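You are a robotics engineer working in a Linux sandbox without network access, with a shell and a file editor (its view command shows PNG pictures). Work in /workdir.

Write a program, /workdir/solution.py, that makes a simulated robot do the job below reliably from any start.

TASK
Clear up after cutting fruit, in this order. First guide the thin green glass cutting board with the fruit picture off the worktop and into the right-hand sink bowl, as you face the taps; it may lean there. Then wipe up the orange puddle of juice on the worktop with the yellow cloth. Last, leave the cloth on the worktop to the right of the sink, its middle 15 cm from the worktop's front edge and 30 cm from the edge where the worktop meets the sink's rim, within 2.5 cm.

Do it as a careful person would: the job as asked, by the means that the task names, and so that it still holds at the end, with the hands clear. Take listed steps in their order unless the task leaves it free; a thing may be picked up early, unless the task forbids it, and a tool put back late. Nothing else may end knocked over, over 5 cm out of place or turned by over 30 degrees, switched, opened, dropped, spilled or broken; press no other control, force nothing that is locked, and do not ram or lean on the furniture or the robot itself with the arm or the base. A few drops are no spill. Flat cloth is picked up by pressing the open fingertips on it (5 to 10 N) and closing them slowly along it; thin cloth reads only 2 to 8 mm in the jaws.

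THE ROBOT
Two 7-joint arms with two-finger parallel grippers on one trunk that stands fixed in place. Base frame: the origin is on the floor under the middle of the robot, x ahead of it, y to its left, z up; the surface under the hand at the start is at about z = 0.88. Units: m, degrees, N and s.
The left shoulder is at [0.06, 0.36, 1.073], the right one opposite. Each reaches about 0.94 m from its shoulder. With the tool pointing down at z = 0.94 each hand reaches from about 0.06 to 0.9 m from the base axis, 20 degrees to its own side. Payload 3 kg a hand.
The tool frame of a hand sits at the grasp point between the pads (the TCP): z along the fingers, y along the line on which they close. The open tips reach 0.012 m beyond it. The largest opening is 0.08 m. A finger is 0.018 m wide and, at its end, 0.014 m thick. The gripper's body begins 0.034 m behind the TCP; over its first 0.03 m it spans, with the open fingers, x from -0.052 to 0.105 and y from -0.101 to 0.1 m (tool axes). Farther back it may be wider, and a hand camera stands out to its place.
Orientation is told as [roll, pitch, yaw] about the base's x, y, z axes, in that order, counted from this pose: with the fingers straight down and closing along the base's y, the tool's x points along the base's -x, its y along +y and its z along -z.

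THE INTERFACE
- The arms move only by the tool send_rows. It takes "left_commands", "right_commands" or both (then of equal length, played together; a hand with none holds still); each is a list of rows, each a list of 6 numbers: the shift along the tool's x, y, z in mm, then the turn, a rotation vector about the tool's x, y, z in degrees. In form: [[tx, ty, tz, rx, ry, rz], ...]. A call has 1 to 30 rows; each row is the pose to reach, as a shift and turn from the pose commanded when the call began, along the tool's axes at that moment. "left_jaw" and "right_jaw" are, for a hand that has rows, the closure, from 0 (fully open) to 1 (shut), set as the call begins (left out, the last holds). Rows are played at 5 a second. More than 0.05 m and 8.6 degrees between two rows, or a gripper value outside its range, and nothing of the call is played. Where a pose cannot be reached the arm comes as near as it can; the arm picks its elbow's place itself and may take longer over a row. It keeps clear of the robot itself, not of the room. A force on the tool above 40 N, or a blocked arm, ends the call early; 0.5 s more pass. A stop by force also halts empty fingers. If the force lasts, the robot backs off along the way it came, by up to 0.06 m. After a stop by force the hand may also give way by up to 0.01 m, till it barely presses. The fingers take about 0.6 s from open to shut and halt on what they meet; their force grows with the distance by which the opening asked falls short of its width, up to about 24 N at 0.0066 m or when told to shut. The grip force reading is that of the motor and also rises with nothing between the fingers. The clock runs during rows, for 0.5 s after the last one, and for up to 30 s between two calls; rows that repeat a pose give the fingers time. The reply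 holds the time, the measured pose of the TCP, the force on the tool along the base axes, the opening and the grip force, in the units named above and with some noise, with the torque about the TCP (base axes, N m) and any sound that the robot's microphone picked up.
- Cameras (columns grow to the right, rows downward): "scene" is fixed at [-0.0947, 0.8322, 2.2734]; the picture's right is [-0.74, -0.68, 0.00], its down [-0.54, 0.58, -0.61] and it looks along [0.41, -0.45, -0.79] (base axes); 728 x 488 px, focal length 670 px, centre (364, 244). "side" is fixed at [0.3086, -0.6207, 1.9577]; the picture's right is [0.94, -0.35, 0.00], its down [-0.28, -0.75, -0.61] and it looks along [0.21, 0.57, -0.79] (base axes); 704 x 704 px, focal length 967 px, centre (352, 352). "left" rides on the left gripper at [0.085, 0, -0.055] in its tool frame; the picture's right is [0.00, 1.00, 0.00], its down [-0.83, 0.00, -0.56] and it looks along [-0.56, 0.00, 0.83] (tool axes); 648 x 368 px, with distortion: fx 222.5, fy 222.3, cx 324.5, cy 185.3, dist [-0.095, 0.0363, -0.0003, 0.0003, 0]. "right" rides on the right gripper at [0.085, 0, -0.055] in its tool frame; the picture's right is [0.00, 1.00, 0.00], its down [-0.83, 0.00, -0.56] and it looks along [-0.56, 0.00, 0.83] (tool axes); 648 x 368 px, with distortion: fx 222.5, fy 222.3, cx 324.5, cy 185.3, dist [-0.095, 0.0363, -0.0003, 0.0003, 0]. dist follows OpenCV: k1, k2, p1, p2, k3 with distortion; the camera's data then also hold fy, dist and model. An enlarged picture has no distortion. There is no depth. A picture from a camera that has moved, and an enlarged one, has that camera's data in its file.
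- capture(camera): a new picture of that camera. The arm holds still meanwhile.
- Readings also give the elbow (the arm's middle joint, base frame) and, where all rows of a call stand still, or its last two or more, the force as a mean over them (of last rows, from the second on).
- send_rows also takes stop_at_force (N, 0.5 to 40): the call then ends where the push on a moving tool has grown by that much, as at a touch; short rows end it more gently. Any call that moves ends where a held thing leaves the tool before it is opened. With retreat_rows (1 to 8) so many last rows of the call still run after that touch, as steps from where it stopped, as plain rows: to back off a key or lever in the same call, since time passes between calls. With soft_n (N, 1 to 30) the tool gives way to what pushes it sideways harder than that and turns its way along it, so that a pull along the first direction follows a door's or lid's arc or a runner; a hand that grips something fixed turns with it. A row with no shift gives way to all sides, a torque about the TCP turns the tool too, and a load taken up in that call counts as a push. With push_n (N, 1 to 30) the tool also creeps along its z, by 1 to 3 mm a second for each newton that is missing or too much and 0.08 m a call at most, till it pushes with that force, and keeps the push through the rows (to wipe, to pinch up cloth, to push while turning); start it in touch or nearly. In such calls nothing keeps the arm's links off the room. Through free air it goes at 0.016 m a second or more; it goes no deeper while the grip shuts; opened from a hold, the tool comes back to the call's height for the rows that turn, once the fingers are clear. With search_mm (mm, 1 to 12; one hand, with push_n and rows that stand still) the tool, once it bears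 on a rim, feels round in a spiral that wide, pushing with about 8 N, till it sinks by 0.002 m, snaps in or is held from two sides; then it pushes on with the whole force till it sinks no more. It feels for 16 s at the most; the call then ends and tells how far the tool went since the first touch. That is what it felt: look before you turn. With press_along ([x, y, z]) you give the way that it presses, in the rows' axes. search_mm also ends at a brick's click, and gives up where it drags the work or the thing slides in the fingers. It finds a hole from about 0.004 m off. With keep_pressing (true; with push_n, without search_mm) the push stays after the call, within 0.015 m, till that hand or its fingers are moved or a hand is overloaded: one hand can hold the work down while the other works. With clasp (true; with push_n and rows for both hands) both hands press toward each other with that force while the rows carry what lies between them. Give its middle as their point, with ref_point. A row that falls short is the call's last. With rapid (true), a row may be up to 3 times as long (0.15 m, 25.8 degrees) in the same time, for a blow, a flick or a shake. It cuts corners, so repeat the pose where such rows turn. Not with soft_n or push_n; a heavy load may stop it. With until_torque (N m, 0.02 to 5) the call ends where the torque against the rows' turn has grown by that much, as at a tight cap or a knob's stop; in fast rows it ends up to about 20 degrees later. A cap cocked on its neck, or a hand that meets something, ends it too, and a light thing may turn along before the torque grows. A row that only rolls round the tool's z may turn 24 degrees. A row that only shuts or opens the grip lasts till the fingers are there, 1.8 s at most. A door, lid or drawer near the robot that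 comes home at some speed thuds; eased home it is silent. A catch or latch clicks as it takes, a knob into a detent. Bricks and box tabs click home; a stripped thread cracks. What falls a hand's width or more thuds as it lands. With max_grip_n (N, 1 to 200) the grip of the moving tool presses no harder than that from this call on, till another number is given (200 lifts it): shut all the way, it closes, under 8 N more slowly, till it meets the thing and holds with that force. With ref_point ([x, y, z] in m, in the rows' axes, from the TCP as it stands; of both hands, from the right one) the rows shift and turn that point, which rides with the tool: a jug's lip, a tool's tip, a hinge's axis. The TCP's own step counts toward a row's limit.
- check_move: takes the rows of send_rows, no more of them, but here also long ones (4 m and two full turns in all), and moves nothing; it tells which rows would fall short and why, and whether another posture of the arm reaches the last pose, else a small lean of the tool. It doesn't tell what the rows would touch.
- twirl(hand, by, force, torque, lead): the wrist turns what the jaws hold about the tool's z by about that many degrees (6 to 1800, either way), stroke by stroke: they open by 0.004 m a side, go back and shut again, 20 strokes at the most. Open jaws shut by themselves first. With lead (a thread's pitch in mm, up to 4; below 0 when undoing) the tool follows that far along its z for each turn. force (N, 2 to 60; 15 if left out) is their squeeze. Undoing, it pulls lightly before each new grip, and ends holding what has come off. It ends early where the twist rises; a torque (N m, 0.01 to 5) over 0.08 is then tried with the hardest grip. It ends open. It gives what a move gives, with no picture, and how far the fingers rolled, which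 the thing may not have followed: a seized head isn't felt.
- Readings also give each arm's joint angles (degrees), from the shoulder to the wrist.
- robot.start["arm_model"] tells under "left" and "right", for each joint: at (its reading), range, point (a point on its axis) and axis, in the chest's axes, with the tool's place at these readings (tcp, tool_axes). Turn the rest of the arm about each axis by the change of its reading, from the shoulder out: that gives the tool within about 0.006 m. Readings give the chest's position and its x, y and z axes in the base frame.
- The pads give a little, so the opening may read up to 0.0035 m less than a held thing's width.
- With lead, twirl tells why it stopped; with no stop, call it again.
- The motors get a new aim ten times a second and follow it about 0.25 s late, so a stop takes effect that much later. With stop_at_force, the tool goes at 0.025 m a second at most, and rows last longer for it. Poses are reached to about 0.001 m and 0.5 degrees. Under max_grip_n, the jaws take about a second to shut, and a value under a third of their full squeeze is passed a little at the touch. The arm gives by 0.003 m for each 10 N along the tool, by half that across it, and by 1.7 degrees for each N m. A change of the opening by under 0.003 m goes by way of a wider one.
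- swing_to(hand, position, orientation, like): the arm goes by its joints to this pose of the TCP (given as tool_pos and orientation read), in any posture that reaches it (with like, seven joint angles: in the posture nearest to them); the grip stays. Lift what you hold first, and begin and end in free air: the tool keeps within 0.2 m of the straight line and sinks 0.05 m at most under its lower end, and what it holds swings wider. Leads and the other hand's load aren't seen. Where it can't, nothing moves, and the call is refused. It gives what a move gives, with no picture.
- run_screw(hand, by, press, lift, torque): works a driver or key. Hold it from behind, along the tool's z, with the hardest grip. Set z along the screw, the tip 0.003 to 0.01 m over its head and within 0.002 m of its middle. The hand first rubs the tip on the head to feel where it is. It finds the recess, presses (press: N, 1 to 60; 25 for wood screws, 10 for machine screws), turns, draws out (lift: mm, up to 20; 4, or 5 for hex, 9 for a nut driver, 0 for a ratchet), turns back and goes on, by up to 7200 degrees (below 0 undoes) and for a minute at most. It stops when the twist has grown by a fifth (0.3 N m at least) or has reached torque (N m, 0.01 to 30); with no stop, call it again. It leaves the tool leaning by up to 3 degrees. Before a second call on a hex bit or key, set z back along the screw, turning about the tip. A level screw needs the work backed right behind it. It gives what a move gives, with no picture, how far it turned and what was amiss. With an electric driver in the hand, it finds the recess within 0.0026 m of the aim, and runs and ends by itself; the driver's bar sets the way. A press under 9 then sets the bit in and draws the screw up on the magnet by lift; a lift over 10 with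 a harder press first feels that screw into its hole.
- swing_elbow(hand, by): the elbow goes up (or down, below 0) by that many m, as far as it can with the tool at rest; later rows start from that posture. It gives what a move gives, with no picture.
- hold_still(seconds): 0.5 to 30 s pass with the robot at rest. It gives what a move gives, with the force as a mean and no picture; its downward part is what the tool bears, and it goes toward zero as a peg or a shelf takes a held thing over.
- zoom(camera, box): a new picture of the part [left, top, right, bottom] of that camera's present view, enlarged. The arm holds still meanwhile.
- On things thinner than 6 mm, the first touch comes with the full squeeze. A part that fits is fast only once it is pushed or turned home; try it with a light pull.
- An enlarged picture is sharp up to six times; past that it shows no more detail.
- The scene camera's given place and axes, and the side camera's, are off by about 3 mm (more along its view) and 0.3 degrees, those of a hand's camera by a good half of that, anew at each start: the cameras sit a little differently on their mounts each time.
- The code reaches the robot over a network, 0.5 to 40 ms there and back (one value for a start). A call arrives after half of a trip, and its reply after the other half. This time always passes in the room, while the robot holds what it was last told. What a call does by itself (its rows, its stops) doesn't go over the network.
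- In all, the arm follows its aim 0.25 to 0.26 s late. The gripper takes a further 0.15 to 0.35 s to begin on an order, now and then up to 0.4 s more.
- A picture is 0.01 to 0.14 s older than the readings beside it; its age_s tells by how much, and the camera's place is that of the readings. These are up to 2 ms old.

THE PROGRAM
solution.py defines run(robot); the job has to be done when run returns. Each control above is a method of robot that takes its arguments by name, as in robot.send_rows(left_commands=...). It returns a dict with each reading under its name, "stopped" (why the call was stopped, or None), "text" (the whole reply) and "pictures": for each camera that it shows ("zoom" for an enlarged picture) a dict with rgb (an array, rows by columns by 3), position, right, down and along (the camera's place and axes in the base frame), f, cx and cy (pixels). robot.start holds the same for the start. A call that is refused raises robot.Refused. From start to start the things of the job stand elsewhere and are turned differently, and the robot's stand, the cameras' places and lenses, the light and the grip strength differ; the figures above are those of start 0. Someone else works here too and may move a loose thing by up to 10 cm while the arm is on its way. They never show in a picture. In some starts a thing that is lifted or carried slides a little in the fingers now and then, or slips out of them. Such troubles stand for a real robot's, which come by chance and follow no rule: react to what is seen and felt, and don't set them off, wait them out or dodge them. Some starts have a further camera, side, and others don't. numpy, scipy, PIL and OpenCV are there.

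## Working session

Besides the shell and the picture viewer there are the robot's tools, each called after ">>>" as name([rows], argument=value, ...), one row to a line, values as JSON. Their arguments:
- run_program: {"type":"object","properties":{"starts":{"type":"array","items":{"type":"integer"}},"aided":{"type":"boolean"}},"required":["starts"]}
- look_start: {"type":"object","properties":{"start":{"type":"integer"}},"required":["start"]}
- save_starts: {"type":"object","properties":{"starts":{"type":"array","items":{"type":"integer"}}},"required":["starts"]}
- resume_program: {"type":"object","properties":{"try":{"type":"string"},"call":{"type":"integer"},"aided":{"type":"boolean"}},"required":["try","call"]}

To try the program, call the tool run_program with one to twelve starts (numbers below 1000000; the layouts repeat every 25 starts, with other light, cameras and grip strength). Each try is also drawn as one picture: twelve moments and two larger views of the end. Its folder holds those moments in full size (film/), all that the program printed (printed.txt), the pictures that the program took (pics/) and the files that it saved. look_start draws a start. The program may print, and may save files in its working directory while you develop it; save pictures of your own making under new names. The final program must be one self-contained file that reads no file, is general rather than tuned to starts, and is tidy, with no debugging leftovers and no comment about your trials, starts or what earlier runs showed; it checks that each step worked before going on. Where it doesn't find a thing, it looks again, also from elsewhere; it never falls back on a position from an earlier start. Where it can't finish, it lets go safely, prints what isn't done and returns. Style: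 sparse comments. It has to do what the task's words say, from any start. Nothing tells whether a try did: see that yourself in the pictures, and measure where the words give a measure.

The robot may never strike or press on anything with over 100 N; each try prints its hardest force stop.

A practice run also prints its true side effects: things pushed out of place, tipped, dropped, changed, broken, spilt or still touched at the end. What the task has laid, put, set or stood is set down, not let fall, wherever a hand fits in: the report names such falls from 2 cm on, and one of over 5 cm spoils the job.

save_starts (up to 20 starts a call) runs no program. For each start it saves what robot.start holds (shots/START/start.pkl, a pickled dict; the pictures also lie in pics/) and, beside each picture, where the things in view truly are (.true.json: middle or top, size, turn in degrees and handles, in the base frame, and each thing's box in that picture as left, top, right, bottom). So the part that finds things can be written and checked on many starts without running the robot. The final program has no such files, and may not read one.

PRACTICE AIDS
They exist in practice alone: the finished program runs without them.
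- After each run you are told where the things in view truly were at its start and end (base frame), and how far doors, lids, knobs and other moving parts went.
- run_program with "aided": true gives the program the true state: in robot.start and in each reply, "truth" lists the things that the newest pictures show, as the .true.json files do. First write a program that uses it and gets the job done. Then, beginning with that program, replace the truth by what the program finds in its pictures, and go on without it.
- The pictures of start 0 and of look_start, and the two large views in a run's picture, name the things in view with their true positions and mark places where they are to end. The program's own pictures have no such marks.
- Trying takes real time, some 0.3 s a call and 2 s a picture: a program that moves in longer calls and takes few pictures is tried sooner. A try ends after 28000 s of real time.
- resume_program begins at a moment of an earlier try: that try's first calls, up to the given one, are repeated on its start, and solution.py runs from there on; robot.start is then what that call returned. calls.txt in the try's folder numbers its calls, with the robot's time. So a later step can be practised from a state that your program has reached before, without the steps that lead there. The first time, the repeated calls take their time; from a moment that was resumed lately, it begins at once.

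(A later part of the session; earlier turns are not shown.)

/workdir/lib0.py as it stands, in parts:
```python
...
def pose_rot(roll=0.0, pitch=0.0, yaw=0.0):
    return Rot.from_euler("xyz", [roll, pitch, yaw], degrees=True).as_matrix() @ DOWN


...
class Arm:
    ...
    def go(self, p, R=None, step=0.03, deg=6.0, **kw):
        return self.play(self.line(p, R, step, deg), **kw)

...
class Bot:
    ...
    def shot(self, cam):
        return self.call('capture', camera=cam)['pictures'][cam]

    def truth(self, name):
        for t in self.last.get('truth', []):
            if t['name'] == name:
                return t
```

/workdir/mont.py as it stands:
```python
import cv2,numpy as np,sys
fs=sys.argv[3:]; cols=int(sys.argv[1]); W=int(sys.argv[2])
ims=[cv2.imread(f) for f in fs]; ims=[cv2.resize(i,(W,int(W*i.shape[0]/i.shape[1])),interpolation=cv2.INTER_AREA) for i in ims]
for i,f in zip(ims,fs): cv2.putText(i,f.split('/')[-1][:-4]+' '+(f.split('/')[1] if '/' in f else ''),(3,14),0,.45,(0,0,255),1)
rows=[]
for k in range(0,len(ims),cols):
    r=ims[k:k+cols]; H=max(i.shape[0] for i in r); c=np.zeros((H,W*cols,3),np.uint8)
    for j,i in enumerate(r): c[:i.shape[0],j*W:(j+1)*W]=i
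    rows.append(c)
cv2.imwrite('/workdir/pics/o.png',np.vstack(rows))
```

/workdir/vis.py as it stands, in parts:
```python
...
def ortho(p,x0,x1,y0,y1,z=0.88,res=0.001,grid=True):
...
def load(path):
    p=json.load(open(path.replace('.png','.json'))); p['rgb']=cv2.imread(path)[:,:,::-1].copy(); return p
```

View /workdir/pics/o.png

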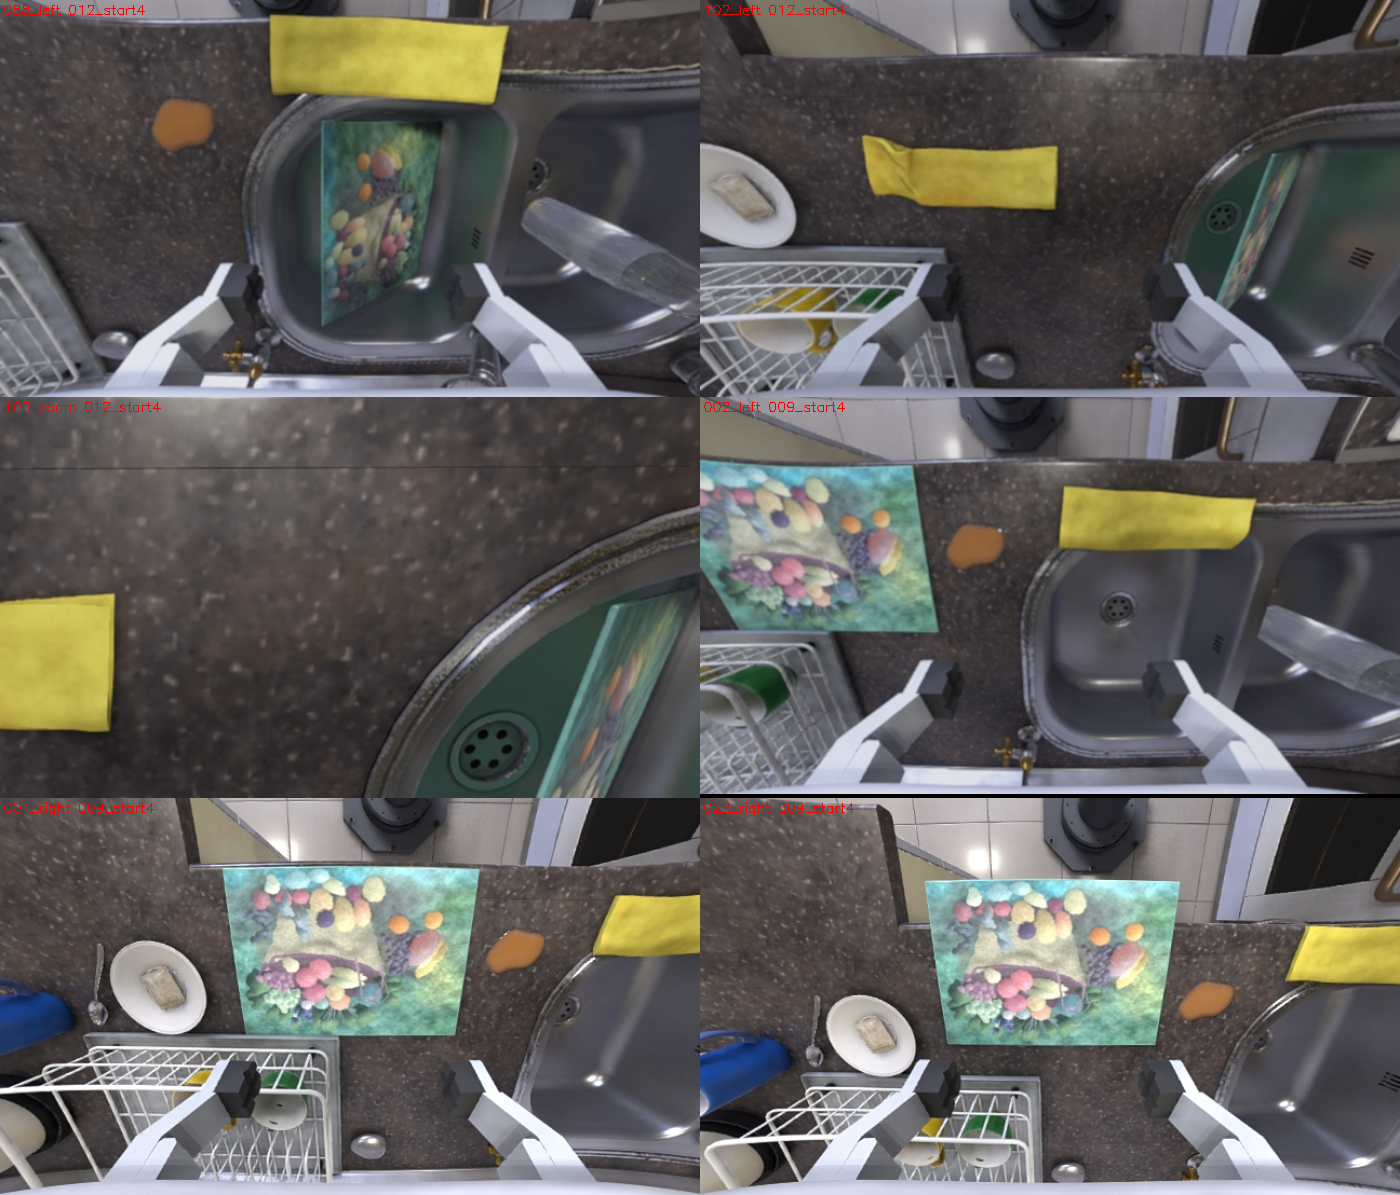

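```bash
cd /workdir; cat summ.py; python3 - <<'E'
import json,pickle,glob
for s in range(13):
    T={}
    for f in glob.glob(f'shots/{s}/pics/*.true.json'):
        d=json.load(open(f))
        d=d if isinstance(d,list) else d.get('things',d)
        for t in d: T[t['name']]=t
    st=pickle.load(open(f'shots/{s}/start.pkl','rb'))
    print(s,list(st['pictures']),st['left_tool_pos'],st['right_tool_pos'])
    for n in ('glass cutting board','dish cloth','right sink bowl'):
        t=T.get(n); print('   ',n,t and {k:v for k,v in t.items() if k not in('box','name')})
    if s==0: print(list(T))
E
```

```text
import json,glob,pickle,sys,os
for s in sorted(int(d) for d in os.listdir('shots')):
    st=pickle.load(open(f'shots/{s}/start.pkl','rb'))
    T={}
    for f in glob.glob(f'shots/{s}/pics/*.true.json'):
        for t in json.load(open(f))['things']:
            T.setdefault(t['name'],t)
    print('==',s,list(st['pictures']),st['left_tool_pos'],st['right_tool_pos'],st['left_orientation'],st['right_orientation'], st['chest position'])
    for n in T:
        t={k:v for k,v in T[n].items() if k not in('box','name')}
        if n in('glass cutting board','right sink bowl','dish cloth','sink side worktop','drip tray','saucer') or len(sys.argv)>1: print('   ',n,t)
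    print('    others',[n for n in T])
0 ['scene', 'right', 'left', 'side'] [0.5969, 0.3375, 1.1335] [0.6099, -0.1622, 1.0844]
    glass cutting board {'centre': [0.615, -0.141, 0.882], 'size': [0.349, 0.252, 0.004], 'yaw': -90.0, 'tilt': 0, 'foot_top_z': [0.88, 0.884]}
    dish cloth {'centre': [0.563, 0.371, 0.882], 'corners': [[0.6, 0.504, 0.859], [0.53, 0.509, 0.883], [0.519, 0.239, 0.881], [0.601, 0.233, 0.884]], 'top_z': 0.887}
    right sink bowl {'top': [0.782, 0.396, 0.727], 'size': [0.22, 0.28], 'yaw': -90.0}
['glass cutting board', 'right sink bowl', 'dish cloth', 'sink side worktop', 'teacup', 'tea bag', 'saucer', 'tap spout', 'tap lever', 'dish rack', 'drip tray', 'tap heat dial', 'steel wool pad', 'teaspoon', 'sponge']
1 ['scene', 'right', 'left', 'side'] [0.5062, 0.3232, 1.1382] [0.5755, -0.0598, 1.1573]
    glass cutting board {'centre': [0.565, -0.141, 0.882], 'size': [0.349, 0.252, 0.004], 'yaw': -90.0, 'tilt': 0, 'foot_top_z': [0.88, 0.884]}
    dish cloth {'centre': [0.513, 0.371, 0.882], 'corners': [[0.55, 0.504, 0.859], [0.48, 0.509, 0.883], [0.469, 0.239, 0.881], [0.551, 0.233, 0.884]], 'top_z': 0.887}
    right sink bowl {'top': [0.732, 0.396, 0.727], 'size': [0.22, 0.28], 'yaw': -90.0}
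2 ['scene', 'right', 'left', 'side'] [0.5807, 0.3157, 1.0908] [0.5126, -0.1548, 1.0913]
    glass cutting board {'centre': [0.565, -0.191, 0.882], 'size': [0.349, 0.252, 0.004], 'yaw': -90.0, 'tilt': 0, 'foot_top_z': [0.88, 0.884]}
    dish cloth {'centre': [0.513, 0.321, 0.882], 'corners': [[0.55, 0.454, 0.859], [0.48, 0.459, 0.883], [0.469, 0.189, 0.881], [0.551, 0.183, 0.884]], 'top_z': 0.887}
    right sink bowl {'top': [0.732, 0.347, 0.727], 'size': [0.22, 0.28], 'yaw': -90.0}
3 ['scene', 'right', 'left', 'side'] [0.5017, 0.359, 1.1255] [0.5835, -0.0875, 1.1697]
    glass cutting board {'centre': [0.565, -0.141, 0.882], 'size': [0.349, 0.252, 0.004], 'yaw': -90.0, 'tilt': 0, 'foot_top_z': [0.88, 0.884]}
    dish cloth {'centre': [0.513, 0.371, 0.882], 'corners': [[0.55, 0.504, 0.859], [0.48, 0.509, 0.883], [0.469, 0.239, 0.881], [0.551, 0.233, 0.884]], 'top_z': 0.887}
    right sink bowl {'top': [0.732, 0.396, 0.727], 'size': [0.22, 0.28], 'yaw': -90.0}
4 ['scene', 'right', 'left', 'side'] [0.571, 0.3213, 1.0763] [0.6361, -0.1183, 1.1214]
    glass cutting board {'centre': [0.565, -0.191, 0.882], 'size': [0.349, 0.252, 0.004], 'yaw': -90.0, 'tilt': 0, 'foot_top_z': [0.88, 0.884]}
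    dish cloth {'centre': [0.513, 0.321, 0.882], 'corners': [[0.55, 0.454, 0.859], [0.48, 0.459, 0.883], [0.469, 0.189, 0.881], [0.551, 0.183, 0.884]], 'top_z': 0.887}
    right sink bowl {'top': [0.732, 0.346, 0.727], 'size': [0.22, 0.28], 'yaw': -90.0}
5 ['scene', 'right', 'left', 'side'] [0.5696, 0.3538, 1.1641] [0.5387, -0.212, 1.0647]
    glass cutting board {'centre': [0.565, -0.191, 0.882], 'size': [0.349, 0.252, 0.004], 'yaw': -90.0, 'tilt': 0, 'foot_top_z': [0.88, 0.884]}
    dish cloth {'centre': [0.513, 0.321, 0.882], 'corners': [[0.55, 0.454, 0.859], [0.48, 0.459, 0.883], [0.469, 0.189, 0.881], [0.551, 0.183, 0.884]], 'top_z': 0.887}
    right sink bowl {'top': [0.732, 0.346, 0.727], 'size': [0.22, 0.28], 'yaw': -90.0}
6 ['scene', 'right', 'left', 'side'] [0.5506, 0.3044, 1.0694] [0.509, -0.1457, 1.0678]
    glass cutting board {'centre': [0.565, -0.191, 0.882], 'size': [0.349, 0.252, 0.004], 'yaw': -90.0, 'tilt': 0, 'foot_top_z': [0.88, 0.884]}
    dish cloth {'centre': [0.513, 0.321, 0.882], 'corners': [[0.55, 0.454, 0.859], [0.48, 0.459, 0.883], [0.469, 0.189, 0.881], [0.551, 0.183, 0.884]], 'top_z': 0.887}
    right sink bowl {'top': [0.732, 0.346, 0.727], 'size': [0.22, 0.28], 'yaw': -90.0}
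7 ['scene', 'right', 'left', 'side'] [0.5283, 0.2965, 1.0684] [0.5335, -0.1416, 1.1389]
    glass cutting board {'centre': [0.565, -0.191, 0.882], 'size': [0.349, 0.252, 0.004], 'yaw': -90.0, 'tilt': 0, 'foot_top_z': [0.88, 0.884]}
    dish cloth {'centre': [0.513, 0.321, 0.882], 'corners': [[0.55, 0.454, 0.859], [0.48, 0.459, 0.883], [0.469, 0.189, 0.881], [0.551, 0.183, 0.884]], 'top_z': 0.887}
    right sink bowl {'top': [0.732, 0.346, 0.727], 'size': [0.22, 0.28], 'yaw': -90.0}
8 ['scene', 'right', 'left', 'side'] [0.4803, 0.2966, 1.0643] [0.5573, -0.1117, 1.1336]
    glass cutting board {'centre': [0.565, -0.191, 0.882], 'size': [0.349, 0.252, 0.004], 'yaw': -90.0, 'tilt': 0, 'foot_top_z': [0.88, 0.884]}
    dish cloth {'centre': [0.513, 0.321, 0.882], 'corners': [[0.55, 0.454, 0.859], [0.48, 0.459, 0.883], [0.469, 0.189, 0.881], [0.551, 0.183, 0.884]], 'top_z': 0.887}
    right sink bowl {'top': [0.732, 0.347, 0.727], 'size': [0.22, 0.28], 'yaw': -90.0}
9 ['scene', 'right', 'left', 'side'] [0.4928, 0.257, 1.1029] [0.5325, -0.1055, 1.1711]
    glass cutting board {'centre': [0.565, -0.191, 0.882], 'size': [0.349, 0.252, 0.004], 'yaw': -90.0, 'tilt': 0, 'foot_top_z': [0.88, 0.884]}
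    dish cloth {'centre': [0.513, 0.321, 0.882], 'corners': [[0.55, 0.454, 0.859], [0.48, 0.459, 0.883], [0.469, 0.189, 0.881], [0.551, 0.183, 0.884]], 'top_z': 0.887}
    right sink bowl {'top': [0.732, 0.346, 0.727], 'size': [0.22, 0.28], 'yaw': -90.0}
10 ['scene', 'right', 'left', 'side'] [0.4848, 0.2831, 1.1186] [0.6009, -0.1431, 1.0947]
    glass cutting board {'centre': [0.565, -0.191, 0.882], 'size': [0.349, 0.252, 0.004], 'yaw': -90.0, 'tilt': 0, 'foot_top_z': [0.88, 0.884]}
    dish cloth {'centre': [0.513, 0.321, 0.882], 'corners': [[0.55, 0.454, 0.859], [0.48, 0.459, 0.883], [0.469, 0.189, 0.881], [0.551, 0.183, 0.884]], 'top_z': 0.887}
    right sink bowl {'top': [0.732, 0.346, 0.727], 'size': [0.22, 0.28], 'yaw': -90.0}
11 ['scene', 'right', 'left', 'side'] [0.6208, 0.3031, 1.0783] [0.6293, -0.144, 1.1405]
    glass cutting board {'centre': [0.565, -0.191, 0.882], 'size': [0.349, 0.252, 0.004], 'yaw': -90.0, 'tilt': 0, 'foot_top_z': [0.88, 0.884]}
    dish cloth {'centre': [0.513, 0.321, 0.882], 'corners': [[0.55, 0.454, 0.859], [0.48, 0.459, 0.883], [0.469, 0.189, 0.881], [0.551, 0.183, 0.884]], 'top_z': 0.887}
    right sink bowl {'top': [0.732, 0.347, 0.727], 'size': [0.22, 0.28], 'yaw': -90.0}
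12 ['scene', 'right', 'left', 'side'] [0.5015, 0.29, 1.1449] [0.5605, -0.1171, 1.1684]
    glass cutting board {'centre': [0.565, -0.191, 0.882], 'size': [0.349, 0.252, 0.004], 'yaw': -90.0, 'tilt': 0, 'foot_top_z': [0.88, 0.884]}
    dish cloth {'centre': [0.513, 0.321, 0.882], 'corners': [[0.55, 0.454, 0.859], [0.48, 0.459, 0.883], [0.469, 0.189, 0.881], [0.551, 0.183, 0.884]], 'top_z': 0.887}
    right sink bowl {'top': [0.732, 0.347, 0.727], 'size': [0.22, 0.28], 'yaw': -90.0}
```

>>> save_starts(starts=[13,14,15,16,17,18,19,20,21,22,23,24])

```text
shots/13: start.pkl, pics/000_scene.true.json, pics/000_right.true.json, pics/000_left.true.json, pics/000_side.true.json
shots/14: start.pkl, pics/000_scene.true.json, pics/000_right.true.json, pics/000_left.true.json, pics/000_side.true.json
shots/15: start.pkl, pics/000_scene.true.json, pics/000_right.true.json, pics/000_left.true.json, pics/000_side.true.json
shots/16: start.pkl, pics/000_scene.true.json, pics/000_right.true.json, pics/000_left.true.json, pics/000_side.true.json
shots/17: start.pkl, pics/000_scene.true.json, pics/000_right.true.json, pics/000_left.true.json, pics/000_side.true.json
shots/18: start.pkl, pics/000_scene.true.json, pics/000_right.true.json, pics/000_left.true.json, pics/000_side.true.json
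shots/19: start.pkl, pics/000_scene.true.json, pics/000_right.true.json, pics/000_left.true.json, pics/000_side.true.json
shots/20: start.pkl, pics/000_scene.true.json, pics/000_right.true.json, pics/000_left.true.json, pics/000_side.true.json
shots/21: start.pkl, pics/000_scene.true.json, pics/000_right.true.json, pics/000_left.true.json, pics/000_side.true.json
shots/22: start.pkl, pics/000_scene.true.json, pics/000_right.true.json, pics/000_left.true.json, pics/000_side.true.json
shots/23: start.pkl, pics/000_scene.true.json, pics/000_right.true.json, pics/000_left.true.json, pics/000_side.true.json
shots/24: start.pkl, pics/000_scene.true.json, pics/000_right.true.json, pics/000_left.true.json, pics/000_side.true.json
```

```bash
cd /workdir; python3 - <<'E'
import json,pickle,glob
for s in range(13,25):
    T={}
    for f in glob.glob(f'shots/{s}/pics/*.true.json'):
        for t in json.load(open(f))['things']: T[t['name']]=t
    st=pickle.load(open(f'shots/{s}/start.pkl','rb'))
    b=T['glass cutting board'];c=T['dish cloth'];w=T.get('right sink bowl')
    print(s,len(st['pictures']),st['left_tool_pos'],st['right_tool_pos'],b['centre'],b['yaw'],c['centre'],w and (w['top'],w['yaw']))
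E
python3 mont.py 4 480 $(for s in 13 14 15 16 17 18 19 20 21 22 23 24; do echo shots/$s/pics/000_right.png; done)
```

```text
13 4 [0.487, 0.334, 1.1304] [0.6001, -0.2045, 1.1637] [0.565, -0.191, 0.882] -90.0 [0.513, 0.321, 0.882] ([0.732, 0.346, 0.727], -90.0)
14 4 [0.5056, 0.2757, 1.0971] [0.5302, -0.1965, 1.1152] [0.565, -0.191, 0.882] -90.0 [0.513, 0.321, 0.882] ([0.732, 0.346, 0.727], -90.0)
15 4 [0.4635, 0.2313, 1.0743] [0.5653, -0.1905, 1.1115] [0.565, -0.191, 0.882] -90.0 [0.513, 0.321, 0.882] ([0.732, 0.346, 0.727], -90.0)
16 4 [0.5733, 0.3971, 1.12] [0.6717, -0.1915, 1.1571] [0.565, -0.191, 0.882] -90.0 [0.513, 0.321, 0.882] ([0.732, 0.346, 0.727], -90.0)
17 4 [0.4987, 0.3453, 1.1418] [0.4997, -0.1568, 1.1674] [0.565, -0.191, 0.882] -90.0 [0.513, 0.321, 0.882] ([0.732, 0.346, 0.727], -90.0)
18 4 [0.6077, 0.2736, 1.1097] [0.5706, -0.1609, 1.0774] [0.565, -0.191, 0.882] -90.0 [0.513, 0.321, 0.882] ([0.732, 0.347, 0.727], -90.0)
19 4 [0.5402, 0.358, 1.109] [0.6538, -0.1794, 1.0872] [0.565, -0.191, 0.882] -90.0 [0.513, 0.321, 0.882] ([0.732, 0.346, 0.727], -90.0)
20 4 [0.5635, 0.3256, 1.1635] [0.6249, -0.2028, 1.1082] [0.565, -0.191, 0.882] -90.0 [0.513, 0.321, 0.882] ([0.732, 0.346, 0.727], -90.0)
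21 4 [0.5509, 0.3505, 1.1013] [0.666, -0.129, 1.1624] [0.565, -0.191, 0.882] -90.0 [0.513, 0.321, 0.882] ([0.732, 0.346, 0.727], -90.0)
22 4 [0.4846, 0.2211, 1.1393] [0.5561, -0.1899, 1.1535] [0.565, -0.191, 0.882] -90.0 [0.513, 0.321, 0.882] ([0.732, 0.346, 0.727], -90.0)
23 4 [0.4936, 0.2371, 1.0789] [0.5699, -0.1486, 1.1619] [0.565, -0.191, 0.882] -90.0 [0.513, 0.321, 0.882] ([0.732, 0.347, 0.727], -90.0)
24 4 [0.5219, 0.3615, 1.1294] [0.6698, -0.1528, 1.0988] [0.565, -0.191, 0.882] -90.0 [0.513, 0.321, 0.882] ([0.732, 0.346, 0.727], -90.0)
```

View /workdir/pics/o.png

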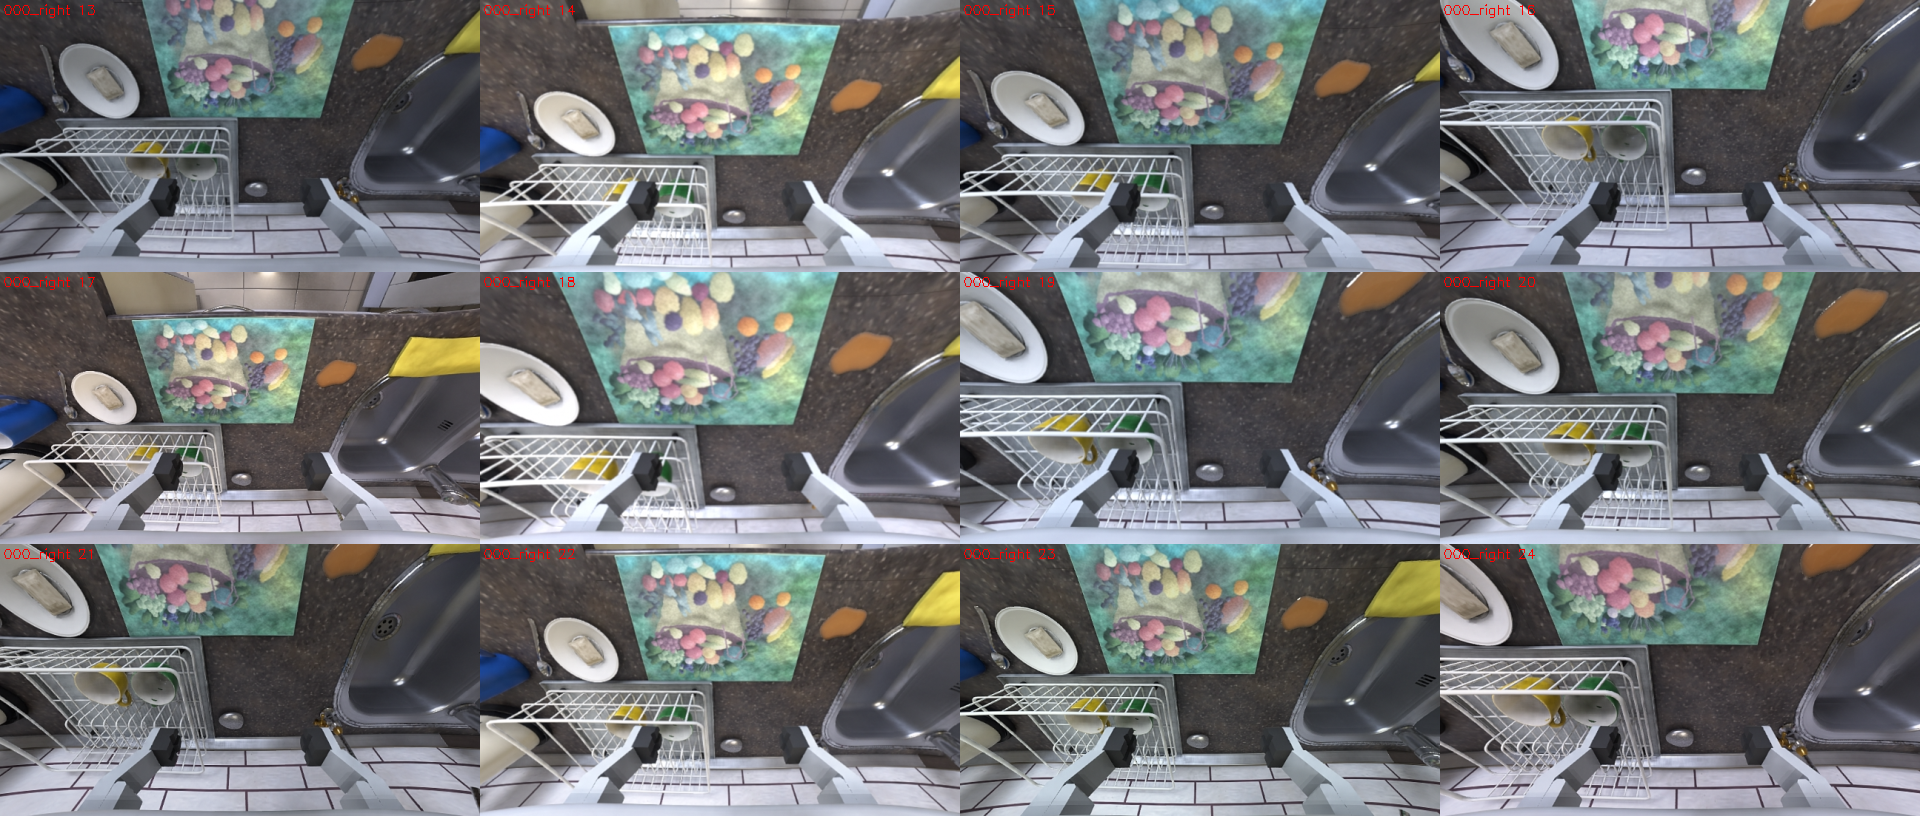

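```bash
cd /workdir; python3 - <<'E'
from vis import *
a=ortho(load('runs/009_start4/pics/002_left.png'),0.35,1.0,-0.25,0.65,res=0.001)
b=ortho(load('runs/009_start4/pics/004_right.png'),0.35,1.0,-0.55,0.35,res=0.001)
cv2.imwrite('pics/o.png',np.hstack([a,b]))
print(load('runs/009_start4/pics/002_left.png')['position'])
E
```

```text
[0.5043, 0.1724, 1.2334]
```

View /workdir/pics/o.png

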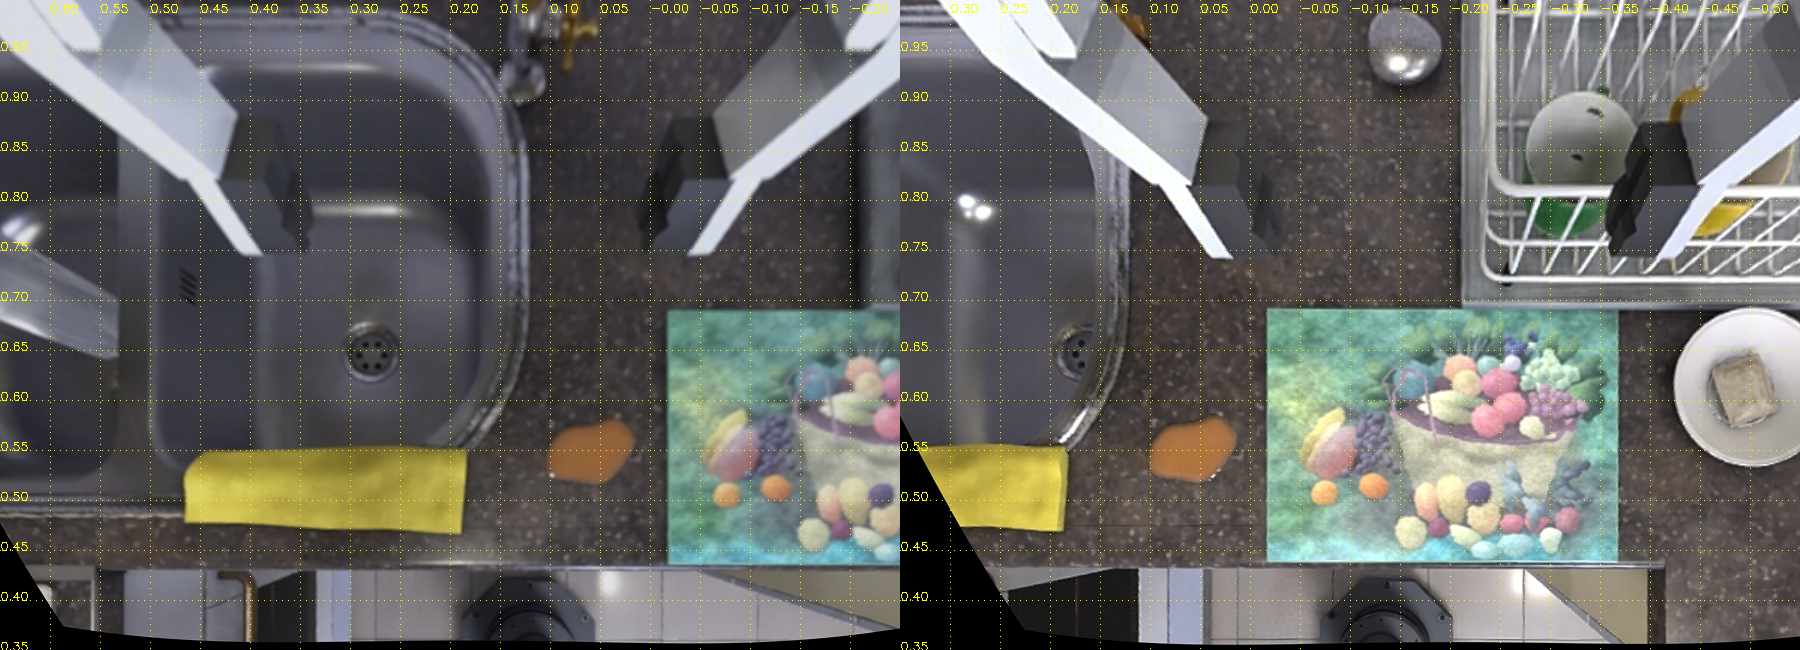

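```bash
cd /workdir; cat > e12.py <<'E'
def run(robot):
    b = Bot(robot)
    b.verbose = False
    L, R = b.left, b.right
    S = np.array(b.truth('right sink bowl')['top'])
    O = S - [0.782, 0.396, 0.727]
    K = lambda x, y, z: np.array([x, y, z]) + O
    L.go([0.52, L.p[1], 1.18], pose_rot(0, 20, 0)); b.shot('left')
    R.go([0.52, R.p[1], 1.18], pose_rot(0, 20, 0)); b.shot('right')
    L.go(K(0.62, 0.21, 1.16), pose_rot(0, 15, 0)); b.shot('left')
    R.go(K(0.61, -0.14, 1.17), pose_rot(0, 20, 0)); b.shot('right')
E
cat lib0.py e12.py > solution.py
```

```text
(no output)
```

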